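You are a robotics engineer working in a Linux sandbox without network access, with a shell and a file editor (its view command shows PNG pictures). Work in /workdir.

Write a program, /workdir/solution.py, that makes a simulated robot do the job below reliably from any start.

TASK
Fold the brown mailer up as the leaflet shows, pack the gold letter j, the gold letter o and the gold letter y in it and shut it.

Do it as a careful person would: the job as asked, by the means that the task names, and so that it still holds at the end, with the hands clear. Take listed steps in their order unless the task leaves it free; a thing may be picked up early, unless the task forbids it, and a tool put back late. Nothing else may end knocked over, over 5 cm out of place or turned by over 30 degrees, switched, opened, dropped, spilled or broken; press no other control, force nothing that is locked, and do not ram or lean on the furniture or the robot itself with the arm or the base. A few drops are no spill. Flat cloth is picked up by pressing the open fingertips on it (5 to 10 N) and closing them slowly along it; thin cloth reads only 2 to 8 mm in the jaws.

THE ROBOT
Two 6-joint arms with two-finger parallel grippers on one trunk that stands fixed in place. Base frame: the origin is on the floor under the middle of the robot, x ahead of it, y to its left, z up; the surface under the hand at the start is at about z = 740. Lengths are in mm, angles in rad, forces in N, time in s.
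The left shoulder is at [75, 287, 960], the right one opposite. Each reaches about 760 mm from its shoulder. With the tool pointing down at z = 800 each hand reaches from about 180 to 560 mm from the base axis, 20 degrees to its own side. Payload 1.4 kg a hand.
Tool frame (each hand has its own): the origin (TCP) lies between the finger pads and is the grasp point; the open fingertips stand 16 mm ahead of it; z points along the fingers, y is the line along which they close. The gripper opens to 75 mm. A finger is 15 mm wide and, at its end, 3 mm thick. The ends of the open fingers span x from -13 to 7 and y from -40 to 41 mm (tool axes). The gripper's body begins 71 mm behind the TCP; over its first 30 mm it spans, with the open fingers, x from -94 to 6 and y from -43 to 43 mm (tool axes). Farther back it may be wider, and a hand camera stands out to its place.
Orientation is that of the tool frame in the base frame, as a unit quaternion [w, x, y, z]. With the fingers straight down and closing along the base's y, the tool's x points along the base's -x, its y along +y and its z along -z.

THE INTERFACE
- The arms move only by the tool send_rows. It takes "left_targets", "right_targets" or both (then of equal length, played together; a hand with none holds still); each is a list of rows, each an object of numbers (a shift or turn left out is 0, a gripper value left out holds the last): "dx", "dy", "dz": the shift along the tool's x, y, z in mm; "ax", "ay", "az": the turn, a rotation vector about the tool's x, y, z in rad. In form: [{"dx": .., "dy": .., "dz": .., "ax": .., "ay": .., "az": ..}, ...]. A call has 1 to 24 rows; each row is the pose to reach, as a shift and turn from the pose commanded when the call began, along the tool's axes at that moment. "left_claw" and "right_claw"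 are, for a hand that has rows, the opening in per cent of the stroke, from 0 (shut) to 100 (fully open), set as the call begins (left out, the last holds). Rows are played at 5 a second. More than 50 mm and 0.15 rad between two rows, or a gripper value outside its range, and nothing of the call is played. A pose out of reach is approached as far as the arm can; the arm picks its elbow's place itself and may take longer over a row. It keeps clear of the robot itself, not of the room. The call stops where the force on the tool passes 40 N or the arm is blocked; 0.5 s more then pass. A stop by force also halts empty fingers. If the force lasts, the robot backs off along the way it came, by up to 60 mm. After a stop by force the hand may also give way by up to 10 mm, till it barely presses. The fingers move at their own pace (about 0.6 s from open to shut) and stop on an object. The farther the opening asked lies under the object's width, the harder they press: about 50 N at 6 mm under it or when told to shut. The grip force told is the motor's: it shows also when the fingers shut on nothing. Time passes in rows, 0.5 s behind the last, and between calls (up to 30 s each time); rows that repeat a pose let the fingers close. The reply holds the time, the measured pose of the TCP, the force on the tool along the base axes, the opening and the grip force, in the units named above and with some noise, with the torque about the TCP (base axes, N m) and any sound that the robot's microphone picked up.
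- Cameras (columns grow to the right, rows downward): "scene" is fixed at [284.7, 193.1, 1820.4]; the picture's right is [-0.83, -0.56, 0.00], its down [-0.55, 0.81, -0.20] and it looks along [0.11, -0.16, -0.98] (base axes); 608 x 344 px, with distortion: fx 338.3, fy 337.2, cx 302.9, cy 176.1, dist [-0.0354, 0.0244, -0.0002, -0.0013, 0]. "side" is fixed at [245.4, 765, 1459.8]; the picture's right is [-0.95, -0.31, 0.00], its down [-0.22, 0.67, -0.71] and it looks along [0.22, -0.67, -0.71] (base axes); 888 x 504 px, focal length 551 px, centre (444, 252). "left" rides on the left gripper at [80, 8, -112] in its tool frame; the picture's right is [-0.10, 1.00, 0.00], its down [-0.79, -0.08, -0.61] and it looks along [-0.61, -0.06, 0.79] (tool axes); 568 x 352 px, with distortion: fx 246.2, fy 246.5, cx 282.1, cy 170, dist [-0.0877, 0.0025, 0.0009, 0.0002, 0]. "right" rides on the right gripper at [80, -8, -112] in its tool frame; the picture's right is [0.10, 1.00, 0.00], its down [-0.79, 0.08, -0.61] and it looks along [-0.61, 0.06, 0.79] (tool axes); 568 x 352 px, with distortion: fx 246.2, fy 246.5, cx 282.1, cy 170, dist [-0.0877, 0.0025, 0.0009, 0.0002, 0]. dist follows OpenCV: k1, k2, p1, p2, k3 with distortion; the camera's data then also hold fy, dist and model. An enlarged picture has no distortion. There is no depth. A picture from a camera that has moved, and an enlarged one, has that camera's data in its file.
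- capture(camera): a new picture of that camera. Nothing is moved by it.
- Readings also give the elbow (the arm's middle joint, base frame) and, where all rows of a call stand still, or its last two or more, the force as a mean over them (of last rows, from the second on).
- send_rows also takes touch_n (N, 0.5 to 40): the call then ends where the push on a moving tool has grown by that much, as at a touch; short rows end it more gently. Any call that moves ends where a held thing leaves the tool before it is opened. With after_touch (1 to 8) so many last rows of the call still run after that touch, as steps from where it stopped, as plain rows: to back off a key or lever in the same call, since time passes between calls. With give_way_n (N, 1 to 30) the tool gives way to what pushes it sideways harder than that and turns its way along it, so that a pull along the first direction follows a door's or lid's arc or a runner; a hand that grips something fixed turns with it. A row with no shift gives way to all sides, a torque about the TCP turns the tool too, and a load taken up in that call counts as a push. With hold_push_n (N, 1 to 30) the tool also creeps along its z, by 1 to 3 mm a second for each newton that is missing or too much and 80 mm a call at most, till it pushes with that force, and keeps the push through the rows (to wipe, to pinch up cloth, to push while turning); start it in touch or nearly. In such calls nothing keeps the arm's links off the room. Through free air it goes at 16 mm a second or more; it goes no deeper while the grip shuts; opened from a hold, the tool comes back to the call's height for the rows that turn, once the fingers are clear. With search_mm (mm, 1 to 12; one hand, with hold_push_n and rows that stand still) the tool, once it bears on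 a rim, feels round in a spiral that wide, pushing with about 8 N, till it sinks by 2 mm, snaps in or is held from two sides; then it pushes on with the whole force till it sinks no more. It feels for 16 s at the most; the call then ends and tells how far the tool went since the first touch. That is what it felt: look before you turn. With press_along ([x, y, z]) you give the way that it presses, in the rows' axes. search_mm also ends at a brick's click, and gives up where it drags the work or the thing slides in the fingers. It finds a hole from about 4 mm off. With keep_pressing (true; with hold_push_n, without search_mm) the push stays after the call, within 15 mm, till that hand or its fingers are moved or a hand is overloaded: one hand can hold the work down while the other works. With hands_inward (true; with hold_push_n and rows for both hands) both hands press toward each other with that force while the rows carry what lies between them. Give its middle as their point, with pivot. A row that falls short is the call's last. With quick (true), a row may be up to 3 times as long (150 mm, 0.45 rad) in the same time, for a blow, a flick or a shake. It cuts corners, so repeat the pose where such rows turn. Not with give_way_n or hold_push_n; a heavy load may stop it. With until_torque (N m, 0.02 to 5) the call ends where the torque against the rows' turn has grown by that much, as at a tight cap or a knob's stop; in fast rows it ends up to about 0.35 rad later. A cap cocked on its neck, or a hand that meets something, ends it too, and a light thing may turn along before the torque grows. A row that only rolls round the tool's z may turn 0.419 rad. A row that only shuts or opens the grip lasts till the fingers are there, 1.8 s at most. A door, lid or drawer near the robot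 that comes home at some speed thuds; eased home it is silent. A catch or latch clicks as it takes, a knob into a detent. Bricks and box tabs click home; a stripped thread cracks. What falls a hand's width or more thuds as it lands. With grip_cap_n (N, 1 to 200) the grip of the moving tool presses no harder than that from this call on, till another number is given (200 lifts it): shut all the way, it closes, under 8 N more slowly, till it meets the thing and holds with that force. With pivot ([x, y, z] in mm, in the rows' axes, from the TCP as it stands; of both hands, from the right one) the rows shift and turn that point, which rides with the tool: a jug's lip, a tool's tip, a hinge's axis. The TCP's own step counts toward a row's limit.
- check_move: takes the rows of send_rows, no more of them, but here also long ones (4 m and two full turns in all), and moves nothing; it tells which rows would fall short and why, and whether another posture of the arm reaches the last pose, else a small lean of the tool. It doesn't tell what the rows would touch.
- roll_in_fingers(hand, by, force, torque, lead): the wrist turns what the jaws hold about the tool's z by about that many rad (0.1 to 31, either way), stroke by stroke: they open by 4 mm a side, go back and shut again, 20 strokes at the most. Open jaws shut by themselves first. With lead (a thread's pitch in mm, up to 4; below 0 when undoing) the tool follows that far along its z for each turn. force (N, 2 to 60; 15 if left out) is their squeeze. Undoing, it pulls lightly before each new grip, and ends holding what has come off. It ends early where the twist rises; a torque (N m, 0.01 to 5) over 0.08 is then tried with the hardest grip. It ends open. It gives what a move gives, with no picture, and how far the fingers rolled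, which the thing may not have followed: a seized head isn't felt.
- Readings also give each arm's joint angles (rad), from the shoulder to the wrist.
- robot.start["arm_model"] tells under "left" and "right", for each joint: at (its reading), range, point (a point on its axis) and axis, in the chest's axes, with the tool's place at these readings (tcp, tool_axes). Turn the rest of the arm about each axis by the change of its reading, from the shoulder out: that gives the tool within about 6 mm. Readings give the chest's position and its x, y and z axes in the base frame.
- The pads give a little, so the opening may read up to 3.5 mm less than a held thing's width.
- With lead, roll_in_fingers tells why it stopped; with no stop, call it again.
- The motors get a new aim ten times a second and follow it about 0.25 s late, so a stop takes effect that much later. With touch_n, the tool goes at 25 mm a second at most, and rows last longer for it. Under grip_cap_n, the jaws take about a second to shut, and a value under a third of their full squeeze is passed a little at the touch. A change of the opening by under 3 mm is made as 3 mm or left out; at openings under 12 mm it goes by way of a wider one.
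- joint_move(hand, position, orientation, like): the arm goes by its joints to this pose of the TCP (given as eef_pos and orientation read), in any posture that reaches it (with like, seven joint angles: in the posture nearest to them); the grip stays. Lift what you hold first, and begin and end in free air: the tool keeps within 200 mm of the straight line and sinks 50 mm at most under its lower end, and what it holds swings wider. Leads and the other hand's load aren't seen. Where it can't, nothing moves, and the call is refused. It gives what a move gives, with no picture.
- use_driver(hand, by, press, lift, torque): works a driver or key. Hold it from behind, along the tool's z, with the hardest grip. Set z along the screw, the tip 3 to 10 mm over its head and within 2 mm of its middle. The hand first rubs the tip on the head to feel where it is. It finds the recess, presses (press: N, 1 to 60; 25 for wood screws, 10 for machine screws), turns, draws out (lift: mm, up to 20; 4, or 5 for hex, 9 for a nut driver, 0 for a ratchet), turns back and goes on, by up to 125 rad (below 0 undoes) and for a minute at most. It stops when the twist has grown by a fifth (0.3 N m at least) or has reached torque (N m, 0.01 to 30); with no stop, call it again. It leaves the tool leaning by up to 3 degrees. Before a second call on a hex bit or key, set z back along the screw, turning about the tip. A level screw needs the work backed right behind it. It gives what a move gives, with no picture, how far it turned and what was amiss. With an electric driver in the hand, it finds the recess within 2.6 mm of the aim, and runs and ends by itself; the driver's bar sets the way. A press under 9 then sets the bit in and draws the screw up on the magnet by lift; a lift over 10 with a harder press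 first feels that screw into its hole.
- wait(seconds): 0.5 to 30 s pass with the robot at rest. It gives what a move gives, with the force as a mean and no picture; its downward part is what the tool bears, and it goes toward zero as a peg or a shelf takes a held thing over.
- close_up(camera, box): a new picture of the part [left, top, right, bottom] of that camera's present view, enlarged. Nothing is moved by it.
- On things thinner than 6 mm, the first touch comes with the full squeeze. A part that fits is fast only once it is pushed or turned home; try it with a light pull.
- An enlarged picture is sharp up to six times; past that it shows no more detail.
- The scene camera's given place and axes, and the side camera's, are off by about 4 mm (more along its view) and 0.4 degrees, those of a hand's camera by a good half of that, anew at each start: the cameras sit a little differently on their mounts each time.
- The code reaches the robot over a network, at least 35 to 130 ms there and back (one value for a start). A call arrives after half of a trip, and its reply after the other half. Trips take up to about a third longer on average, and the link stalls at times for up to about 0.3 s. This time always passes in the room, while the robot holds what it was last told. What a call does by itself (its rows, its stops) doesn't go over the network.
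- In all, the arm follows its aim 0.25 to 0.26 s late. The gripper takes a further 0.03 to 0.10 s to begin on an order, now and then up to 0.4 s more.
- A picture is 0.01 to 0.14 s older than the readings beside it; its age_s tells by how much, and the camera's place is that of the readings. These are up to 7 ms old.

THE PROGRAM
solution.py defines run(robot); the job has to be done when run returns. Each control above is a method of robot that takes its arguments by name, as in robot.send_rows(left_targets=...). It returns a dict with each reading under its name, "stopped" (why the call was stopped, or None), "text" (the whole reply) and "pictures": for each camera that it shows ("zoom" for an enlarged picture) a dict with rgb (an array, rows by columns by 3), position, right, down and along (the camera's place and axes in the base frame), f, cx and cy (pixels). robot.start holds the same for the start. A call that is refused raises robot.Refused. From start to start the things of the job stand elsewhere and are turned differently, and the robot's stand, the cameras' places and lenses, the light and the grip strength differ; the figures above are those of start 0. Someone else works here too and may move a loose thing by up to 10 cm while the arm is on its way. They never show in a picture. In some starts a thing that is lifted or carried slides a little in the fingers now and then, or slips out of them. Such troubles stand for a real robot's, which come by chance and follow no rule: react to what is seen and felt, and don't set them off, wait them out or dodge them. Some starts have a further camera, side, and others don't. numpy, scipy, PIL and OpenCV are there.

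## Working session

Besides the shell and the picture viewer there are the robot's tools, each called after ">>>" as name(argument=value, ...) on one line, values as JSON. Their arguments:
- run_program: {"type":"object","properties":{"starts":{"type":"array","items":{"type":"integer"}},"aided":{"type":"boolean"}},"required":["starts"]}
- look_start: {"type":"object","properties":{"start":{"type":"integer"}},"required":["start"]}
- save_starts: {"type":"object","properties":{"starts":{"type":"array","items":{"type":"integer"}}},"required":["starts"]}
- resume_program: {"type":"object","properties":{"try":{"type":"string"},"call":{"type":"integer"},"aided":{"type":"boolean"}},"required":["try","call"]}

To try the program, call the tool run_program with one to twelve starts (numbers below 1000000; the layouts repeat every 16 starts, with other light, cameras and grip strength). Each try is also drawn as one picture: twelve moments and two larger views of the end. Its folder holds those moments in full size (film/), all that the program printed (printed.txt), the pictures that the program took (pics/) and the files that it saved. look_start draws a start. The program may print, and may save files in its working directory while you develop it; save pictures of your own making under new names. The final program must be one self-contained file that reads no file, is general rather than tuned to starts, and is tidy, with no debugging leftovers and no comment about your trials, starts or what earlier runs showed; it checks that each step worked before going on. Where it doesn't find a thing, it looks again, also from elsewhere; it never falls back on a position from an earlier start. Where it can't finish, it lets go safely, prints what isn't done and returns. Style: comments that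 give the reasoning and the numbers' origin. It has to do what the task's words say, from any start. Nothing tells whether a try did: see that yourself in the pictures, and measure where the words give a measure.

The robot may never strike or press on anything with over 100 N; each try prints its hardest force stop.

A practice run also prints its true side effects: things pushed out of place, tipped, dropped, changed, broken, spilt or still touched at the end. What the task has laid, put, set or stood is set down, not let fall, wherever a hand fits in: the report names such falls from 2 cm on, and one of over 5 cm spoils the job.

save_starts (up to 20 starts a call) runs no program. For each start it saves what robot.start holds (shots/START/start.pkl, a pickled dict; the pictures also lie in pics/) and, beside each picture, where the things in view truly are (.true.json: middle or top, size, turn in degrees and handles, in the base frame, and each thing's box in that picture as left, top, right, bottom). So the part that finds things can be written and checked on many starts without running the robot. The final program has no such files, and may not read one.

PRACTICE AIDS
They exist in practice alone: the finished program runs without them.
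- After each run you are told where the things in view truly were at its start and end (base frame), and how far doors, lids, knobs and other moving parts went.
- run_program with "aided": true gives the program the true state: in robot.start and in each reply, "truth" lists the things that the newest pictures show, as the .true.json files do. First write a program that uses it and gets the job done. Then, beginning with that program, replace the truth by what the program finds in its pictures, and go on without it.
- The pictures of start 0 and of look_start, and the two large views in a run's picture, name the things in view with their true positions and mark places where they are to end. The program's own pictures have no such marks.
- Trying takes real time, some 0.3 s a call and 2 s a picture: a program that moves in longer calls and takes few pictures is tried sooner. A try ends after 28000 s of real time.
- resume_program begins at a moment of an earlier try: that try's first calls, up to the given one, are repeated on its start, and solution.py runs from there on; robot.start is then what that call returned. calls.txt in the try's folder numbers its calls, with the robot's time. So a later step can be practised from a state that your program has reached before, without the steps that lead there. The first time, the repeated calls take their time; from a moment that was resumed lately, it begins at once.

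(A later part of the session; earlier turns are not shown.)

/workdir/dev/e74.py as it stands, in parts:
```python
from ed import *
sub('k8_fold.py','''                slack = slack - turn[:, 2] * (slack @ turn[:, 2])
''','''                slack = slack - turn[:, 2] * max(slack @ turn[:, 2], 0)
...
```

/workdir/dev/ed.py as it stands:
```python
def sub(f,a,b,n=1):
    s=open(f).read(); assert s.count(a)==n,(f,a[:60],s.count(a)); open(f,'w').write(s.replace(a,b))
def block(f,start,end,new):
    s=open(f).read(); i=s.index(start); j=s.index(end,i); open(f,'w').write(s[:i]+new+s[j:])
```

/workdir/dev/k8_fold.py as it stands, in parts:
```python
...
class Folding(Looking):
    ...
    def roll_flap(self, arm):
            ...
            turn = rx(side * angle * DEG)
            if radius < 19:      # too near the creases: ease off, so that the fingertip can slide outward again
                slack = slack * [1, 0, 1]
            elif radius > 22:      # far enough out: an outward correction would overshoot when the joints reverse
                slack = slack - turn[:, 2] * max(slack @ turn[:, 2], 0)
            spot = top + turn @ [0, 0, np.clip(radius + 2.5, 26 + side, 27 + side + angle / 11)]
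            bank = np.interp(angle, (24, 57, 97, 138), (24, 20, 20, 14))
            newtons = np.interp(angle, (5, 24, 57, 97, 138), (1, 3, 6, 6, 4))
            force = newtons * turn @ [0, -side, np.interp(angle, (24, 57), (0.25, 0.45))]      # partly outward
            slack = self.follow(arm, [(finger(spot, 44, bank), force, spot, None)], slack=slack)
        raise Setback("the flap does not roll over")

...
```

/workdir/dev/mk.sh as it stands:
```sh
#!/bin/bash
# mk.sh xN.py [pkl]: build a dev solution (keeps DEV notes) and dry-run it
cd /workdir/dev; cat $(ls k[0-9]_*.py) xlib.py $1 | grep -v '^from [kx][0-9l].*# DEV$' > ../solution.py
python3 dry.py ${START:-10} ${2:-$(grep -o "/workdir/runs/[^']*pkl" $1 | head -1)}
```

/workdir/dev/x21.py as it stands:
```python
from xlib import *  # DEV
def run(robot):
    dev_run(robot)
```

```bash
cd /workdir/dev && cat > e75.py <<'EOF'
from ed import *
sub('k8_fold.py','''            force = newtons * turn @ [0, -side, np.interp(angle, (24, 57), (0.25, 0.45))]      # partly outward
''','''            force = newtons * turn @ [0, -side, 0.35]      # an outward drag on the card makes the rim yield first
''')
EOF
python3 e75.py
./mk.sh x21.py 2>&1 | grep -v tight | tail -3; ./final.sh; mkdir -p old/077; cp k*.py ../solution.py old/077/; sed -n '/def prop_walls/,/def palm/p' ../solution.py
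```

```text
left 7 [1.2 1.3 1.8 1.1 1.1 2.3]
right 7 [0.9 1.1 1.8 1.2 1.1 1.8]
DONE 438 438
2168 lines 116211 chars
    def prop_walls(self):
        """The left hand raises front and back in turn, and the right hand takes each over: its fingers' slanted
        edges lie level across the top edges of the two right ears and press them down, which holds the walls up.
        It takes 12 N to keep the front's spring from sliding the mailer away under them, and 20 N for both."""
        holder, helper = self.right, self.left
        axes = attitude(-90, -38)          # the slanted edges are level
        edge = np.array([-27, 0, -1])      # their middle, in tool axes

        def finger(angle, tilt, newtons):
            """One finger across the front ear's far corner; tilt keeps the other one out of the back ear's way."""
            spot = apply(crease_turn("front", angle), [-WALL_U - 70.9, -EAR_V, 29])
            tool = hinge(spot, V, -tilt * DEG) @ pose(spot - axes @ (edge + [0, -33.5, 0]), axes)
            return self.bearing(holder, tool, newtons, spot + [0 if tilt else 33, 0, 0], 0.15 * U if tilt else 0 * U)

        def check_hold(tilt):
            """Without an ear under it, the pressing hand sinks by 30 mm or more."""
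            expect(gap(self.where(holder), finger(90, tilt, 0), 0) < 18, "a wall has slipped from under the finger")

        self.raise_wall("front", 85, 92)
        angle = self.angles["front"]
        self.travel(holder, up(finger(angle, 10, 0), 45), jaws=62)
        self.go(holder, [up(finger(angle, 10, 0), 10), finger(angle, 10, 4), finger(90, 10, 12)], 50, rest=1)
        self.let_go(helper, 50)
        self.go(holder, finger(92, 10, 12), 40, rest=1)
        self.angles["front"] = 90
        check_hold(10)
        self.raise_wall("back", 85, 89)      # past 90 degrees, the lid's wing stands in the side flap's way
        # The front finger must not lose its load.  So the hand is only tilted halfway to level, and then settles on
        # both ears by force: each time it is commanded from where it has got to, it turns by up to 4 degrees.
        self.go(holder, finger(91, 5, 17), 30, rest=1)
        for _ in range(3):
            here = self.where(holder)
            self.go(holder, self.bearing(holder, here, 20, apply(here, edge) - 4 * U), 30, rest=1)
        # The front wall is at its stop, 92 degrees, where the side flap would catch on it: let it back by about 4.
        self.go(holder, shifted(self.aimed(holder), -3.5 * U), 30, jaws=69, rest=2)
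        self.let_go(helper, 100)
        self.go(helper, shifted(self.where(helper), [0, 150, 15]), 150)
        check_hold(0)
        self.look("back", "front")
        # At under 80 degrees an ear stands 8 mm higher than the rim that is to cover it.
        expect(min(self.angles["front"], self.angles["back"]) > 80, "a wall has sagged under the finger")
        self.angles["front"] = min(self.angles["front"], 89)      # from above, a steeper wall looks just the same

    def wall_grip(self, side):
        """The pose with the jaws deep over a side wall, leaning so that the hand keeps off the upright lid."""
        return tip_at([-18, side * 95, 22], attitude(0, 16))

    def roll_flap(self, arm):
        """One fingertip raises the outer wall and then wipes the rest of the flap over its top.  Rim and inner wall
        yield at nearly the same moment, to about 7 N at 25 mm.  Nearer, the fingertip catches in a crease;
        farther off, or sliding toward the creases, it bends the inner wall's alone.  So it goes in a widening spiral
        about the wall's top, and each step starts from where the last one has got to."""
        side, rest = arm.side, self.angles["outer", arm.side]
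        top = np.array([-22, side * SIDE_V, 76.5])

        def finger(spot, opening, bank, lean=16):
            return tip_at(spot, attitude(0, lean, -side * bank), y=-side * (opening / 2 + 1.5))

        def on_flap(angles, along, *hand):
            return finger(self.flap_point(side, angles, along, 1.5) + top[0] * U, *hand)

        def plan(lean):
            """In under the flap as far as the outer wall, 16 mm short of the inner wall's crease, and up with it."""
            bank = min(62 - 0.4 * rest, 54)
            under = [on_flap((rest + a, 1, 21), along, 6, bank, lean)
                     for a, along in ((max(-18, 4 - rest), 78), (max(-8, 7 - rest), 52), (3, 20), (9, -8))]
            rise = [on_flap((a, 0, 0), -16, 6, np.interp(a, (45, 88), (bank, 28)), np.interp(a, (56, 75), (lean, 16)))
                    for a in np.linspace(rest + 14, 90, 5)]
            return [shifted(under[0], [0, side * 22, z]) for z in (100, 0)] + under + rise

        path = plan(self.choose(arm, (16, 8, 2), plan, 0.1))
        self.approach(arm, path[0], jaws=6)
        self.go(arm, path[1:], 80)
        expect(gap(self.where(arm), path[-1], 0) < 20, "the flap does not come up")
        self.angles.update(zip(flap(side), (90, 45, 45)))
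        # The jaws open to 44 mm, so that the roll ends with one finger on either side of the double wall.  The
        # fingertip slides up over the creases with the wall some degrees off the ears, where it presses only lightly.
        self.go(arm, [on_flap((87, 1, 21), -6, 44, 26)] * 3 + [on_flap((84, 0, 20), 23, 44, 24)], 50, jaws=44, rest=1)
        slack, angle = np.zeros(3), 0
        for _ in range(24):
            tip = (apply(self.where(arm), [0, -side * 23.5, FINGERTIP]) - top) * [0, -side, 1]
            radius, reached = np.linalg.norm(tip), np.degrees(np.arctan2(tip[1], tip[2]))
            if angle > 132:      # from the vertical: the inner wall now hangs between the fingers
                return
            angle = np.clip(reached + np.interp(radius, (17, 24), (-15, 25)), -15, 138)
            turn = rx(side * angle * DEG)
            if radius < 19:      # too near the creases: ease off, so that the fingertip can slide outward again
                slack = slack * [1, 0, 1]
            elif radius > 22:      # far enough out: an outward correction would overshoot when the joints reverse
                slack = slack - turn[:, 2] * max(slack @ turn[:, 2], 0)
            spot = top + turn @ [0, 0, np.clip(radius + 2.5, 26 + side, 27 + side + angle / 11)]
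            bank = np.interp(angle, (24, 57, 97, 138), (24, 20, 20, 14))
            newtons = np.interp(angle, (5, 24, 57, 97, 138), (1, 3, 6, 6, 4))
            force = newtons * turn @ [0, -side, 0.35]      # an outward drag on the card makes the rim yield first
            slack = self.follow(arm, [(finger(spot, 44, bank), force, spot, None)], slack=slack)
        raise Setback("the flap does not roll over")

    def palm(self, arm, side, height, bank=0, newtons=0):
```

>>> run_program(starts=[221,222,223,224,225,226,227,228,229,230,231,232], aided=false)

```text
start 221: the program ran to its end; ended at 1122 s after 600 calls; force stops 2, the hardest at 40 N; side effects: none; picture: runs/077_start221/film.png
truly, at the start (base frame, mm): brown mailer middle [376.0, 173.0, 741.0], turned -105.0 degrees; gold letter j middle [461.0, -167.0, 757.0], turned 72.0 degrees; brown mailer inside top [379.0, 172.0, 743.0], turned -105.0 degrees; gold letter o middle [544.0, -194.0, 757.0], turned 72.0 degrees; gold letter y middle [628.0, -222.0, 757.0], turned 72.0 degrees; brown mailer front wall middle [280.0, 198.0, 741.0], turned to 0.0 degrees (shut 90.0, open 0.0); brown mailer right front ear middle [250.0, 80.0, 741.0], turned to -0.0 degrees (shut 90.0, open 0.0); brown mailer right outer wall middle [341.0, 42.0, 741.0], turned to 0.0 degrees (shut 90.0, open 0.0); brown mailer right wall top middle [330.0, 2.0, 741.0], turned to 0.0 degrees (shut 90.0, open 0.0); brown mailer back wall middle [471.0, 148.0, 741.0], turned to -0.0 degrees (shut 90.0, open 0.0); brown mailer right back ear middle [438.0, 29.0, 741.0], turned to 0.0 degrees (shut 90.0, open 0.0); brown mailer right inner wall middle [320.0, -37.0, 741.0], turned to 0.0 degrees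 (shut 90.0, open 0.0); brown mailer left front ear middle [313.0, 317.0, 741.0], turned to -0.0 degrees (shut 90.0, open 0.0); brown mailer left outer wall middle [410.0, 304.0, 741.0], turned to 0.0 degrees (shut 90.0, open 0.0); brown mailer left back ear middle [501.0, 266.0, 741.0], turned to 0.0 degrees (shut 90.0, open 0.0); brown mailer left wall top middle [421.0, 344.0, 741.0], turned to 0.0 degrees (shut 90.0, open 0.0)
truly, at the end (base frame, mm): brown mailer middle [375.0, 135.0, 741.0], turned -90.0 degrees; gold letter j middle [402.0, 136.0, 751.0], turned 180.0 degrees; brown mailer inside top [379.0, 135.0, 743.0], turned -90.0 degrees; gold letter o middle [361.0, 187.0, 751.0], turned 95.0 degrees; gold letter y middle [372.0, 84.0, 751.0], turned 92.0 degrees; brown mailer left wall top middle [375.0, 230.0, 817.0], turned to 86.4 degrees (shut 90.0, open 0.0); brown mailer left front ear middle [341.0, 230.0, 778.0], turned to 89.6 degrees (shut 90.0, open 0.0); brown mailer left outer wall middle [375.0, 233.0, 779.0], turned to 89.7 degrees (shut 90.0, open 0.0); brown mailer left inner wall middle [375.0, 226.0, 780.0], turned to 93.0 degrees (shut 90.0, open 0.0); brown mailer left lid wing middle [377.0, 220.0, 786.0], turned to 92.3 degrees (shut 90.0, open 0.0); brown mailer left back ear middle [408.0, 230.0, 777.0], turned to 89.6 degrees (shut 90.0, open 0.0)
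truly, parts that move: brown mailer front wall turns from 90 (shut) to 0 (open) degrees: 0 at the start, -0.2 to 92.2 on the way, 89.3 at the end; brown mailer right front ear turns from 90 (shut) to 0 (open) degrees: -0 at the start, -0 to 172 on the way, 89.6 at the end; brown mailer right outer wall turns from 90 (shut) to 0 (open) degrees: 0 at the start, -0.1 to 90.4 on the way, 89.7 at the end; brown mailer right wall top turns from 90 (shut) to 0 (open) degrees: 0 at the start, -0.5 to 98 on the way, 92.9 at the end; brown mailer back wall turns from 90 (shut) to 0 (open) degrees: -0 at the start, -0.1 to 91 on the way, 91 at the end; brown mailer right back ear turns from 90 (shut) to 0 (open) degrees: 0 at the start, 0 to 171.9 on the way, 89.6 at the end; brown mailer right inner wall turns from 90 (shut) to 0 (open) degrees: 0 at the start, 0 to 110.9 on the way, 86.6 at the end; brown mailer left front ear turns from 90 (shut) to 0 (open) degrees: -0 at the start, -0 to 172 on the way, 89.6 at the end
The mailer is folded up, holds the three letters and is shut.

start 222: the program ran to its end; ended at 1127 s after 590 calls; force stops 1, the hardest at 40 N; side effects: none; picture: runs/077_start222/film.png
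truly, at the start (base frame, mm): brown mailer middle [394.0, 277.0, 741.0], turned -77.0 degrees; gold letter j middle [557.0, -138.0, 757.0], turned 165.0 degrees; brown mailer inside top [398.0, 278.0, 743.0], turned -77.0 degrees; gold letter o middle [580.0, -53.0, 757.0], turned 165.0 degrees; gold letter y middle [602.0, 32.0, 757.0], turned 165.0 degrees; brown mailer front wall middle [297.0, 256.0, 741.0], turned to 0.0 degrees (shut 90.0, open 0.0); brown mailer right front ear middle [325.0, 136.0, 741.0], turned to -0.0 degrees (shut 90.0, open 0.0); brown mailer left front ear middle [272.0, 376.0, 741.0], turned to -0.0 degrees (shut 90.0, open 0.0); brown mailer right outer wall middle [424.0, 145.0, 741.0], turned to 0.0 degrees (shut 90.0, open 0.0); brown mailer left outer wall middle [364.0, 410.0, 741.0], turned to 0.0 degrees (shut 90.0, open 0.0); brown mailer back wall middle [491.0, 299.0, 741.0], turned to -0.0 degrees (shut 90.0, open 0.0); brown mailer right wall top middle [433.0, 105.0, 741.0], turned to 0.0 degrees (shut 90.0, open 0.0); brown mailer left wall top middle [355.0, 450.0, 741.0], turned to 0.0 degrees (shut 90.0, open 0.0); brown mailer right back ear middle [516.0, 179.0, 741.0], turned to 0.0 degrees (shut 90.0, open 0.0); brown mailer right inner wall middle [442.0, 66.0, 741.0], turned to 0.0 degrees (shut 90.0, open 0.0); brown mailer left back ear middle [462.0, 419.0, 741.0], turned to 0.0 degrees (shut 90.0, open 0.0)
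truly, at the end (base frame, mm): brown mailer middle [373.0, 155.0, 741.0], turned -91.0 degrees; gold letter j middle [399.0, 157.0, 751.0], turned 179.0 degrees; brown mailer inside top [377.0, 155.0, 743.0], turned -91.0 degrees; gold letter o middle [356.0, 205.0, 751.0], turned 132.0 degrees; gold letter y middle [369.0, 101.0, 751.0], turned 89.0 degrees; brown mailer left wall top middle [374.0, 250.0, 817.0], turned to 87.6 degrees (shut 90.0, open 0.0); brown mailer left front ear middle [340.0, 251.0, 778.0], turned to 89.6 degrees (shut 90.0, open 0.0); brown mailer left outer wall middle [374.0, 254.0, 779.0], turned to 89.6 degrees (shut 90.0, open 0.0); brown mailer left inner wall middle [374.0, 247.0, 780.0], turned to 91.8 degrees (shut 90.0, open 0.0); brown mailer left lid wing middle [376.0, 241.0, 786.0], turned to 92.9 degrees (shut 90.0, open 0.0); brown mailer left back ear middle [407.0, 250.0, 777.0], turned to 89.6 degrees (shut 90.0, open 0.0)
truly, parts that move: brown mailer front wall turns from 90 (shut) to 0 (open) degrees: 0 at the start, 0 to 92.2 on the way, 89.3 at the end; brown mailer right front ear turns from 90 (shut) to 0 (open) degrees: -0 at the start, -0 to 171.1 on the way, 89.6 at the end; brown mailer left front ear turns from 90 (shut) to 0 (open) degrees: -0 at the start, -0 to 172 on the way, 89.6 at the end; brown mailer right outer wall turns from 90 (shut) to 0 (open) degrees: 0 at the start, -0.4 to 90.4 on the way, 89.7 at the end; brown mailer left outer wall turns from 90 (shut) to 0 (open) degrees: 0 at the start, -0.1 to 90.4 on the way, 89.6 at the end; brown mailer back wall turns from 90 (shut) to 0 (open) degrees: -0 at the start, -0.2 to 91 on the way, 91 at the end; brown mailer right wall top turns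 from 90 (shut) to 0 (open) degrees: 0 at the start, -3.6 to 97.9 on the way, 93.1 at the end; brown mailer left wall top turns from 90 (shut) to 0 (open) degrees: 0 at the start, -1.4 to 90.6 on the way, 87.6 at the end
The mailer is folded up, holds the three letters and is shut.

start 223: the program ran to its end; ended at 1199 s after 610 calls; force stops 1, the hardest at 40 N; side effects: none; picture: runs/077_start223/film.png
truly, at the start (base frame, mm): brown mailer middle [364.0, 119.0, 741.0], turned -82.0 degrees; gold letter j middle [487.0, -324.0, 757.0], turned -130.0 degrees; brown mailer inside top [368.0, 120.0, 743.0], turned -82.0 degrees; gold letter o middle [420.0, -267.0, 757.0], turned -130.0 degrees; gold letter y middle [352.0, -211.0, 757.0], turned -130.0 degrees; brown mailer front wall middle [267.0, 105.0, 741.0], turned to 0.0 degrees (shut 90.0, open 0.0); brown mailer right front ear middle [286.0, -16.0, 741.0], turned to -0.0 degrees (shut 90.0, open 0.0); brown mailer right outer wall middle [384.0, -15.0, 741.0], turned to 0.0 degrees (shut 90.0, open 0.0); brown mailer right inner wall middle [396.0, -96.0, 741.0], turned to 0.0 degrees (shut 90.0, open 0.0); order board middle [420.0, -267.0, 744.0], turned -130.0 degrees; brown mailer right wall top middle [390.0, -56.0, 741.0], turned to 0.0 degrees (shut 90.0, open 0.0); brown mailer left front ear middle [250.0, 226.0, 741.0], turned to -0.0 degrees (shut 90.0, open 0.0); brown mailer back wall middle [463.0, 133.0, 741.0], turned to -0.0 degrees (shut 90.0, open 0.0); brown mailer right back ear middle [479.0, 12.0, 741.0], turned to 0.0 degrees (shut 90.0, open 0.0); brown mailer left outer wall middle [345.0, 254.0, 741.0], turned to 0.0 degrees (shut 90.0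, open 0.0); brown mailer left wall top middle [339.0, 294.0, 741.0], turned to 0.0 degrees (shut 90.0, open 0.0)
truly, at the end (base frame, mm): brown mailer middle [365.0, 153.0, 741.0], turned -91.0 degrees; gold letter j middle [349.0, 106.0, 751.0], turned 0.0 degrees; brown mailer inside top [369.0, 152.0, 743.0], turned -91.0 degrees; gold letter o middle [361.0, 204.0, 751.0], turned -93.0 degrees; gold letter y middle [388.0, 158.0, 751.0], turned -92.0 degrees; brown mailer left wall top middle [366.0, 248.0, 816.0], turned to 90.5 degrees (shut 90.0, open 0.0); brown mailer left front ear middle [332.0, 248.0, 778.0], turned to 89.6 degrees (shut 90.0, open 0.0); brown mailer left outer wall middle [366.0, 251.0, 779.0], turned to 89.6 degrees (shut 90.0, open 0.0); brown mailer left inner wall middle [366.0, 244.0, 779.0], turned to 88.9 degrees (shut 90.0, open 0.0); brown mailer left lid wing middle [368.0, 238.0, 786.0], turned to 93.1 degrees (shut 90.0, open 0.0); brown mailer left back ear middle [399.0, 247.0, 777.0], turned to 89.6 degrees (shut 90.0, open 0.0); order board middle [420.0, -267.0, 744.0], turned -130.0 degrees
truly, parts that move: brown mailer front wall turns from 90 (shut) to 0 (open) degrees: 0 at the start, -0.1 to 92.2 on the way, 89.4 at the end; brown mailer right front ear turns from 90 (shut) to 0 (open) degrees: -0 at the start, -0 to 172 on the way, 89.6 at the end; brown mailer right outer wall turns from 90 (shut) to 0 (open) degrees: 0 at the start, -0.1 to 90.4 on the way, 89.7 at the end; brown mailer right inner wall turns from 90 (shut) to 0 (open) degrees: 0 at the start, 0 to 108 on the way, 86.6 at the end; brown mailer right wall top turns from 90 (shut) to 0 (open) degrees: 0 at the start, -0.9 to 98.4 on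 the way, 92.8 at the end; brown mailer left front ear turns from 90 (shut) to 0 (open) degrees: -0 at the start, -0 to 172 on the way, 89.6 at the end; brown mailer back wall turns from 90 (shut) to 0 (open) degrees: -0 at the start, -0.4 to 91 on the way, 90.9 at the end; brown mailer right back ear turns from 90 (shut) to 0 (open) degrees: 0 at the start, 0 to 171.3 on the way, 89.6 at the end
The mailer is folded up, holds the three letters and is shut.

start 224: the program ran to its end; ended at 1185 s after 624 calls; force stops 2, the hardest at 40 N; side effects: none; picture: runs/077_start224/film.png
truly, at the start (base frame, mm): brown mailer middle [359.0, 178.0, 741.0], turned -94.0 degrees; gold letter j middle [430.0, -298.0, 757.0], turned -148.0 degrees; brown mailer inside top [363.0, 177.0, 743.0], turned -94.0 degrees; gold letter o middle [384.0, -223.0, 757.0], turned -148.0 degrees; gold letter y middle [338.0, -148.0, 757.0], turned -148.0 degrees; brown mailer right front ear middle [253.0, 62.0, 741.0], turned to -0.0 degrees (shut 90.0, open 0.0); brown mailer front wall middle [260.0, 184.0, 741.0], turned to 0.0 degrees (shut 90.0, open 0.0); order board middle [384.0, -223.0, 744.0], turned -148.0 degrees; brown mailer right outer wall middle [350.0, 42.0, 741.0], turned to 0.0 degrees (shut 90.0, open 0.0); brown mailer right wall top middle [347.0, 1.0, 741.0], turned to 0.0 degrees (shut 90.0, open 0.0); brown mailer right inner wall middle [345.0, -39.0, 741.0], turned to 0.0 degrees (shut 90.0, open 0.0); brown mailer right back ear middle [448.0, 49.0, 741.0], turned to 0.0 degrees (shut 90.0, open 0.0); brown mailer back wall middle [458.0, 171.0, 741.0], turned to -0.0 degrees (shut 90.0, open 0.0); brown mailer left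 front ear middle [269.0, 306.0, 741.0], turned to -0.0 degrees (shut 90.0, open 0.0); brown mailer left outer wall middle [368.0, 313.0, 741.0], turned to 0.0 degrees (shut 90.0, open 0.0); brown mailer left wall top middle [370.0, 354.0, 741.0], turned to 0.0 degrees (shut 90.0, open 0.0)
truly, at the end (base frame, mm): brown mailer middle [365.0, 140.0, 741.0], turned -90.0 degrees; gold letter j middle [350.0, 92.0, 751.0], turned 1.0 degrees; brown mailer inside top [369.0, 140.0, 743.0], turned -90.0 degrees; gold letter o middle [358.0, 190.0, 751.0], turned -91.0 degrees; gold letter y middle [389.0, 144.0, 751.0], turned -92.0 degrees; brown mailer left wall top middle [365.0, 235.0, 816.0], turned to 91.2 degrees (shut 90.0, open 0.0); brown mailer left front ear middle [331.0, 235.0, 778.0], turned to 89.6 degrees (shut 90.0, open 0.0); brown mailer left outer wall middle [365.0, 239.0, 779.0], turned to 89.6 degrees (shut 90.0, open 0.0); brown mailer left inner wall middle [365.0, 232.0, 779.0], turned to 88.3 degrees (shut 90.0, open 0.0); brown mailer left lid wing middle [367.0, 226.0, 786.0], turned to 92.2 degrees (shut 90.0, open 0.0); brown mailer left back ear middle [398.0, 235.0, 777.0], turned to 89.6 degrees (shut 90.0, open 0.0)
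truly, parts that move: brown mailer right front ear turns from 90 (shut) to 0 (open) degrees: -0 at the start, -0 to 172 on the way, 89.6 at the end; brown mailer front wall turns from 90 (shut) to 0 (open) degrees: 0 at the start, 0 to 92.2 on the way, 89.3 at the end; brown mailer right outer wall turns from 90 (shut) to 0 (open) degrees: 0 at the start, -0.1 to 90.4 on the way, 89.7 at the end; brown mailer right wall top turns from 90 (shut) to 0 (open) degrees: 0 at the start, -1.3 to 98 on the way, 93 at the end; brown mailer right inner wall turns from 90 (shut) to 0 (open) degrees: 0 at the start, 0 to 111.6 on the way, 86.4 at the end; brown mailer right back ear turns from 90 (shut) to 0 (open) degrees: 0 at the start, 0 to 170.6 on the way, 89.6 at the end; brown mailer back wall turns from 90 (shut) to 0 (open) degrees: -0 at the start, -0.2 to 91 on the way, 91 at the end; brown mailer left front ear turns from 90 (shut) to 0 (open) degrees: -0 at the start, -0 to 172 on the way, 89.6 at the end
The mailer is folded up, holds the three letters and is shut.

start 225: the program ran to its end; ended at 1344 s after 718 calls; force stops 1, the hardest at 40 N; side effects: none; picture: runs/077_start225/film.png
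truly, at the start (base frame, mm): brown mailer middle [452.0, 265.0, 741.0], turned -81.0 degrees; gold letter j middle [440.0, -59.0, 757.0], turned 97.0 degrees; brown mailer inside top [456.0, 266.0, 743.0], turned -81.0 degrees; gold letter o middle [528.0, -49.0, 757.0], turned 97.0 degrees; gold letter y middle [615.0, -38.0, 757.0], turned 97.0 degrees; brown mailer front wall middle [354.0, 250.0, 741.0], turned to 0.0 degrees (shut 90.0, open 0.0); brown mailer left front ear middle [336.0, 371.0, 741.0], turned to -0.0 degrees (shut 90.0, open 0.0); brown mailer right front ear middle [374.0, 129.0, 741.0], turned to -0.0 degrees (shut 90.0, open 0.0); brown mailer left outer wall middle [431.0, 400.0, 741.0], turned to 0.0 degrees (shut 90.0, open 0.0); brown mailer left wall top middle [424.0, 440.0, 741.0], turned to 0.0 degrees (shut 90.0, open 0.0); brown mailer right outer wall middle [473.0, 131.0, 741.0], turned to 0.0 degrees (shut 90.0, open 0.0); brown mailer left inner wall middle [418.0, 480.0, 741.0], turned to 0.0 degrees (shut 90.0, open 0.0); brown mailer right wall top middle [479.0, 91.0, 741.0], turned to 0.0 degrees (shut 90.0, open 0.0); brown mailer back wall middle [550.0, 281.0, 741.0], turned to -0.0 degrees (shut 90.0, open 0.0); brown mailer left back ear middle [529.0, 402.0, 741.0], turned to 0.0 degrees (shut 90.0, open 0.0); brown mailer right inner wall middle [486.0, 51.0, 741.0], turned to 0.0 degrees (shut 90.0, open 0.0)
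truly, at the end (base frame, mm): brown mailer middle [380.0, 149.0, 741.0], turned -88.0 degrees; gold letter j middle [406.0, 149.0, 751.0], turned -177.0 degrees; gold letter o middle [364.0, 199.0, 751.0], turned 93.0 degrees; gold letter y middle [371.0, 94.0, 751.0], turned 89.0 degrees; brown mailer left wall top middle [378.0, 244.0, 817.0], turned to 85.5 degrees (shut 90.0, open 0.0); brown mailer left front ear middle [344.0, 243.0, 778.0], turned to 89.6 degrees (shut 90.0, open 0.0); brown mailer left outer wall middle [378.0, 247.0, 779.0], turned to 89.7 degrees (shut 90.0, open 0.0); brown mailer left inner wall middle [378.0, 240.0, 780.0], turned to 94.0 degrees (shut 90.0, open 0.0); brown mailer left lid wing middle [380.0, 234.0, 786.0], turned to 93.2 degrees (shut 90.0, open 0.0); brown mailer left back ear middle [411.0, 245.0, 777.0], turned to 89.6 degrees (shut 90.0, open 0.0)
truly, parts that move: brown mailer front wall turns from 90 (shut) to 0 (open) degrees: 0 at the start, -0.1 to 92.2 on the way, 89.4 at the end; brown mailer left front ear turns from 90 (shut) to 0 (open) degrees: -0 at the start, -0 to 172 on the way, 89.6 at the end; brown mailer right front ear turns from 90 (shut) to 0 (open) degrees: -0 at the start, -0 to 171.6 on the way, 89.6 at the end; brown mailer left outer wall turns from 90 (shut) to 0 (open) degrees: 0 at the start, -0.1 to 90.6 on the way, 89.7 at the end; brown mailer left wall top turns from 90 (shut) to 0 (open) degrees: 0 at the start, -0.6 to 90.5 on the way, 85.5 at the end; brown mailer right outer wall turns from 90 (shut) to 0 (open) degrees: 0 at the start, -0.1 to 90.4 on the way, 89.7 at the end; brown mailer left inner wall turns from 90 (shut) to 0 (open) degrees: 0 at the start, 0 to 116.5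 on the way, 94 at the end; brown mailer right wall top turns from 90 (shut) to 0 (open) degrees: 0 at the start, -0.7 to 98.1 on the way, 93.2 at the end
Setback in locking the right wall: the flap does not come up.
The mailer is folded up, holds the three letters and is shut.

start 226: the program ran to its end; ended at 1183 s after 635 calls; force stops 1, the hardest at 40 N; side effects: none; picture: runs/077_start226/film.png
truly, at the start (base frame, mm): brown mailer middle [335.0, 117.0, 741.0], turned -68.0 degrees; gold letter j middle [534.0, -303.0, 757.0], turned -117.0 degrees; brown mailer inside top [339.0, 119.0, 743.0], turned -68.0 degrees; gold letter o middle [456.0, -263.0, 757.0], turned -117.0 degrees; gold letter y middle [377.0, -223.0, 757.0], turned -117.0 degrees; brown mailer front wall middle [243.0, 80.0, 741.0], turned to 0.0 degrees (shut 90.0, open 0.0); brown mailer right outer wall middle [386.0, -9.0, 741.0], turned to 0.0 degrees (shut 90.0, open 0.0); brown mailer back wall middle [427.0, 155.0, 741.0], turned to -0.0 degrees (shut 90.0, open 0.0); brown mailer right front ear middle [291.0, -33.0, 741.0], turned to -0.0 degrees (shut 90.0, open 0.0); brown mailer right back ear middle [472.0, 41.0, 741.0], turned to 0.0 degrees (shut 90.0, open 0.0); brown mailer right wall top middle [402.0, -46.0, 741.0], turned to 0.0 degrees (shut 90.0, open 0.0); brown mailer left outer wall middle [284.0, 243.0, 741.0], turned to 0.0 degrees (shut 90.0, open 0.0); brown mailer left front ear middle [198.0, 194.0, 741.0], turned to -0.0 degrees (shut 90.0, open 0.0); brown mailer left back ear middle [379.0, 268.0, 741.0], turned to 0.0 degrees (shut 90.0, open 0.0); brown mailer right inner wall middle [417.0, -84.0, 741.0],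 turned to 0.0 degrees (shut 90.0, open 0.0); brown mailer left wall top middle [268.0, 281.0, 741.0], turned to 0.0 degrees (shut 90.0, open 0.0)
truly, at the end (base frame, mm): brown mailer middle [376.0, 139.0, 741.0], turned -92.0 degrees; gold letter j middle [356.0, 91.0, 751.0], turned 0.0 degrees; brown mailer inside top [380.0, 139.0, 743.0], turned -92.0 degrees; brown mailer left wall top middle [379.0, 234.0, 817.0], turned to 85.7 degrees (shut 90.0, open 0.0); brown mailer left front ear middle [345.0, 235.0, 778.0], turned to 89.6 degrees (shut 90.0, open 0.0); brown mailer left outer wall middle [379.0, 238.0, 779.0], turned to 89.7 degrees (shut 90.0, open 0.0); brown mailer left inner wall middle [379.0, 230.0, 780.0], turned to 93.7 degrees (shut 90.0, open 0.0); brown mailer left lid wing middle [380.0, 225.0, 786.0], turned to 92.8 degrees (shut 90.0, open 0.0); brown mailer left back ear middle [412.0, 233.0, 777.0], turned to 89.6 degrees (shut 90.0, open 0.0)
truly, parts that move: brown mailer front wall turns from 90 (shut) to 0 (open) degrees: 0 at the start, 0 to 92.2 on the way, 89.4 at the end; brown mailer right outer wall turns from 90 (shut) to 0 (open) degrees: 0 at the start, -0.1 to 90.4 on the way, 89.7 at the end; brown mailer back wall turns from 90 (shut) to 0 (open) degrees: -0 at the start, -0.2 to 91 on the way, 90.9 at the end; brown mailer right front ear turns from 90 (shut) to 0 (open) degrees: -0 at the start, -0 to 172 on the way, 89.6 at the end; brown mailer right back ear turns from 90 (shut) to 0 (open) degrees: 0 at the start, 0 to 171.1 on the way, 89.6 at the end; brown mailer right wall top turns from 90 (shut) to 0 (open) degrees: 0 at the start, -0.5 to 94.2 on the way, 93 at the end; brown mailer left outer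 wall turns from 90 (shut) to 0 (open) degrees: 0 at the start, -0.1 to 91.4 on the way, 89.7 at the end; brown mailer left front ear turns from 90 (shut) to 0 (open) degrees: -0 at the start, -0 to 172 on the way, 89.6 at the end
The mailer is folded up, holds the three letters and is shut.

start 227: the program ran to its end; ended at 1136 s after 591 calls; force stops 1, the hardest at 40 N; side effects: none; picture: runs/077_start227/film.png
truly, at the start (base frame, mm): brown mailer middle [337.0, 221.0, 741.0], turned -90.0 degrees; gold letter j middle [444.0, -96.0, 757.0], turned -35.0 degrees; brown mailer inside top [341.0, 221.0, 743.0], turned -90.0 degrees; gold letter o middle [393.0, -168.0, 757.0], turned -35.0 degrees; gold letter y middle [343.0, -240.0, 757.0], turned -35.0 degrees; brown mailer front wall middle [239.0, 221.0, 741.0], turned to 0.0 degrees (shut 90.0, open 0.0); brown mailer right front ear middle [240.0, 98.0, 741.0], turned to -0.0 degrees (shut 90.0, open 0.0); brown mailer right outer wall middle [338.0, 85.0, 741.0], turned to 0.0 degrees (shut 90.0, open 0.0); brown mailer right wall top middle [338.0, 44.0, 741.0], turned to 0.0 degrees (shut 90.0, open 0.0); brown mailer back wall middle [437.0, 222.0, 741.0], turned to -0.0 degrees (shut 90.0, open 0.0); brown mailer right back ear middle [436.0, 99.0, 741.0], turned to 0.0 degrees (shut 90.0, open 0.0); brown mailer right inner wall middle [338.0, 4.0, 741.0], turned to 0.0 degrees (shut 90.0, open 0.0); brown mailer left front ear middle [239.0, 343.0, 741.0], turned to -0.0 degrees (shut 90.0, open 0.0); brown mailer left outer wall middle [337.0, 357.0, 741.0], turned to 0.0 degrees (shut 90.0, open 0.0); brown mailer left back ear middle [435.0, 344.0, 741.0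], turned to 0.0 degrees (shut 90.0, open 0.0); brown mailer left wall top middle [337.0, 398.0, 741.0], turned to 0.0 degrees (shut 90.0, open 0.0)
truly, at the end (base frame, mm): brown mailer middle [382.0, 143.0, 741.0], turned -91.0 degrees; gold letter j middle [369.0, 97.0, 751.0], turned 0.0 degrees; brown mailer inside top [386.0, 143.0, 743.0], turned -91.0 degrees; gold letter o middle [374.0, 195.0, 751.0], turned -96.0 degrees; gold letter y middle [406.0, 151.0, 751.0], turned -91.0 degrees; brown mailer left wall top middle [383.0, 238.0, 817.0], turned to 89.0 degrees (shut 90.0, open 0.0); brown mailer left front ear middle [349.0, 238.0, 778.0], turned to 89.6 degrees (shut 90.0, open 0.0); brown mailer left outer wall middle [383.0, 241.0, 779.0], turned to 89.6 degrees (shut 90.0, open 0.0); brown mailer left inner wall middle [383.0, 234.0, 780.0], turned to 90.5 degrees (shut 90.0, open 0.0); brown mailer left lid wing middle [384.0, 228.0, 786.0], turned to 92.6 degrees (shut 90.0, open 0.0); brown mailer left back ear middle [416.0, 237.0, 777.0], turned to 89.6 degrees (shut 90.0, open 0.0)
truly, parts that move: brown mailer front wall turns from 90 (shut) to 0 (open) degrees: 0 at the start, 0 to 92.2 on the way, 89.3 at the end; brown mailer right front ear turns from 90 (shut) to 0 (open) degrees: -0 at the start, -0 to 172 on the way, 89.6 at the end; brown mailer right outer wall turns from 90 (shut) to 0 (open) degrees: 0 at the start, -0.1 to 90.4 on the way, 89.7 at the end; brown mailer right wall top turns from 90 (shut) to 0 (open) degrees: 0 at the start, -2 to 97.9 on the way, 93.6 at the end; brown mailer back wall turns from 90 (shut) to 0 (open) degrees: -0 at the start, -0.5 to 91 on the way, 91 at the end; brown mailer right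 back ear turns from 90 (shut) to 0 (open) degrees: 0 at the start, 0 to 172 on the way, 89.6 at the end; brown mailer right inner wall turns from 90 (shut) to 0 (open) degrees: 0 at the start, 0 to 106.4 on the way, 85.8 at the end; brown mailer left front ear turns from 90 (shut) to 0 (open) degrees: -0 at the start, -0 to 172 on the way, 89.6 at the end
The mailer is folded up, holds the three letters and is shut.

start 228: the program ran to its end; ended at 999 s after 561 calls; force stops 3, the hardest at 40 N; side effects: none; picture: runs/077_start228/film.png
truly, at the start (base frame, mm): brown mailer middle [380.0, 224.0, 741.0], turned -105.0 degrees; gold letter j middle [487.0, -126.0, 757.0], turned 100.0 degrees; brown mailer inside top [384.0, 223.0, 743.0], turned -105.0 degrees; gold letter o middle [574.0, -111.0, 757.0], turned 100.0 degrees; gold letter y middle [660.0, -96.0, 757.0], turned 100.0 degrees; brown mailer front wall middle [285.0, 249.0, 741.0], turned to 0.0 degrees (shut 90.0, open 0.0); brown mailer back wall middle [476.0, 199.0, 741.0], turned to -0.0 degrees (shut 90.0, open 0.0); brown mailer left outer wall middle [415.0, 356.0, 741.0], turned to 0.0 degrees (shut 90.0, open 0.0); brown mailer left front ear middle [317.0, 367.0, 741.0], turned to -0.0 degrees (shut 90.0, open 0.0); brown mailer right outer wall middle [346.0, 92.0, 741.0], turned to 0.0 degrees (shut 90.0, open 0.0); brown mailer right front ear middle [255.0, 130.0, 741.0], turned to -0.0 degrees (shut 90.0, open 0.0); brown mailer left wall top middle [425.0, 395.0, 741.0], turned to 0.0 degrees (shut 90.0, open 0.0); brown mailer left back ear middle [506.0, 318.0, 741.0], turned to 0.0 degrees (shut 90.0, open 0.0); brown mailer right back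 ear middle [444.0, 81.0, 741.0], turned to 0.0 degrees (shut 90.0, open 0.0); brown mailer right wall top middle [335.0, 53.0, 741.0], turned to 0.0 degrees (shut 90.0, open 0.0); brown mailer left inner wall middle [435.0, 434.0, 741.0], turned to 0.0 degrees (shut 90.0, open 0.0)
truly, at the end (base frame, mm): brown mailer middle [388.0, 172.0, 741.0], turned -65.0 degrees; gold letter j middle [487.0, -126.0, 757.0], turned 100.0 degrees; brown mailer inside top [391.0, 173.0, 743.0], turned -65.0 degrees; gold letter o middle [574.0, -111.0, 757.0], turned 100.0 degrees; gold letter y middle [660.0, -96.0, 757.0], turned 100.0 degrees; brown mailer left lid wing middle [399.0, 304.0, 876.0], turned to 0.0 degrees (shut 90.0, open 0.0); brown mailer left wall top middle [347.0, 258.0, 817.0], turned to 82.1 degrees (shut 90.0, open 0.0); brown mailer left outer wall middle [346.0, 261.0, 779.0], turned to 89.7 degrees (shut 90.0, open 0.0); brown mailer left front ear middle [316.0, 243.0, 779.0], turned to 89.5 degrees (shut 90.0, open 0.0); brown mailer left inner wall middle [349.0, 254.0, 780.0], turned to 97.3 degrees (shut 90.0, open 0.0); brown mailer left back ear middle [379.0, 273.0, 779.0], turned to 89.5 degrees (shut 90.0, open 0.0); brown mailer tuck flap middle [452.0, 202.0, 970.0], turned to -0.1 degrees (shut 90.0, open 0.0)
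truly, parts that move: brown mailer front wall turns from 90 (shut) to 0 (open) degrees: 0 at the start, -0.1 to 92.2 on the way, 87.8 at the end; brown mailer back wall turns from 90 (shut) to 0 (open) degrees: -0 at the start, -0.4 to 88.4 on the way, 87.9 at the end; brown mailer left outer wall turns from 90 (shut) to 0 (open) degrees: 0 at the start, -0.1 to 92 on the way, 89.7 at the end; brown mailer left front ear turns from 90 (shut) to 0 (open) degrees: -0 at the start, -0 to 172 on the way, 89.5 at the end; brown mailer right outer wall turns from 90 (shut) to 0 (open) degrees: 0 at the start, -5.6 to 52.1 on the way, 3.5 at the end; brown mailer right front ear turns from 90 (shut) to 0 (open) degrees: -0 at the start, -0 to 172 on the way, 89.4 at the end; brown mailer left wall top turns from 90 (shut) to 0 (open) degrees: 0 at the start, -0.9 to 89.8 on the way, 82.1 at the end; brown mailer left back ear turns from 90 (shut) to 0 (open) degrees: 0 at the start, 0 to 172 on the way, 89.5 at the end
Setback in locking the right wall: the wall is not between the fingers.
Setback in locking the right wall: the wall is not between the fingers.
Setback in locking the right wall: the hand does not get over the wall.
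Setback in locking the right wall: the hand does not get over the wall.
Setback in locking the right wall: the hand does not get over the wall.
Stopped: locking the right wall did not work in five attempts.  Not done: locking the right wall; packing the letters; folding the lid's wings in; folding the tuck flap; shutting the lid.

start 229: the program ran to its end; ended at 1125 s after 603 calls; force stops 1, the hardest at 40 N; side effects: none; picture: runs/077_start229/film.png
truly, at the start (base frame, mm): brown mailer middle [372.0, 174.0, 741.0], turned -87.0 degrees; gold letter j middle [246.0, -182.0, 757.0], turned 91.0 degrees; brown mailer inside top [376.0, 174.0, 743.0], turned -87.0 degrees; gold letter o middle [334.0, -181.0, 757.0], turned 91.0 degrees; gold letter y middle [422.0, -180.0, 757.0], turned 91.0 degrees; order board middle [334.0, -181.0, 744.0], turned 91.0 degrees; brown mailer front wall middle [273.0, 169.0, 741.0], turned to 0.0 degrees (shut 90.0, open 0.0); brown mailer right front ear middle [280.0, 46.0, 741.0], turned to -0.0 degrees (shut 90.0, open 0.0); brown mailer right outer wall middle [378.0, 38.0, 741.0], turned to 0.0 degrees (shut 90.0, open 0.0); brown mailer right inner wall middle [382.0, -43.0, 741.0], turned to 0.0 degrees (shut 90.0, open 0.0); brown mailer right wall top middle [380.0, -3.0, 741.0], turned to 0.0 degrees (shut 90.0, open 0.0); brown mailer left front ear middle [268.0, 291.0, 741.0], turned to -0.0 degrees (shut 90.0, open 0.0); brown mailer back wall middle [471.0, 178.0, 741.0], turned to -0.0 degrees (shut 90.0, open 0.0); brown mailer left outer wall middle [365.0, 310.0, 741.0], turned to 0.0 degrees (shut 90.0, open 0.0); brown mailer right back ear middle [475.0, 56.0,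 741.0], turned to 0.0 degrees (shut 90.0, open 0.0); brown mailer left wall top middle [363.0, 350.0, 741.0], turned to 0.0 degrees (shut 90.0, open 0.0)
truly, at the end (base frame, mm): brown mailer middle [387.0, 137.0, 741.0], turned -89.0 degrees; gold letter j middle [412.0, 139.0, 751.0], turned 179.0 degrees; brown mailer inside top [391.0, 137.0, 743.0], turned -89.0 degrees; gold letter o middle [364.0, 189.0, 751.0], turned 48.0 degrees; brown mailer left wall top middle [386.0, 233.0, 816.0], turned to 91.5 degrees (shut 90.0, open 0.0); brown mailer left front ear middle [352.0, 232.0, 778.0], turned to 89.6 degrees (shut 90.0, open 0.0); brown mailer left outer wall middle [386.0, 236.0, 779.0], turned to 89.6 degrees (shut 90.0, open 0.0); brown mailer left inner wall middle [386.0, 229.0, 779.0], turned to 88.0 degrees (shut 90.0, open 0.0); brown mailer left lid wing middle [388.0, 223.0, 786.0], turned to 92.0 degrees (shut 90.0, open 0.0); brown mailer left back ear middle [420.0, 233.0, 777.0], turned to 89.6 degrees (shut 90.0, open 0.0)
truly, parts that move: brown mailer front wall turns from 90 (shut) to 0 (open) degrees: 0 at the start, 0 to 92.2 on the way, 89.4 at the end; brown mailer right front ear turns from 90 (shut) to 0 (open) degrees: -0 at the start, -0 to 172 on the way, 89.6 at the end; brown mailer right outer wall turns from 90 (shut) to 0 (open) degrees: 0 at the start, -0.1 to 90.4 on the way, 89.7 at the end; brown mailer right inner wall turns from 90 (shut) to 0 (open) degrees: 0 at the start, 0 to 110.8 on the way, 86.1 at the end; brown mailer right wall top turns from 90 (shut) to 0 (open) degrees: 0 at the start, -0.7 to 97.9 on the way, 93.3 at the end; brown mailer left front ear turns from 90 (shut) to 0 (open) degrees: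 -0 at the start, -0 to 172 on the way, 89.6 at the end; brown mailer back wall turns from 90 (shut) to 0 (open) degrees: -0 at the start, -0.2 to 91 on the way, 91 at the end; brown mailer left outer wall turns from 90 (shut) to 0 (open) degrees: 0 at the start, -0.1 to 91.8 on the way, 89.6 at the end
The mailer is folded up, holds the three letters and is shut.

start 230: the program ran to its end; ended at 950 s after 537 calls; force stops 0; side effects: none; picture: runs/077_start230/film.png
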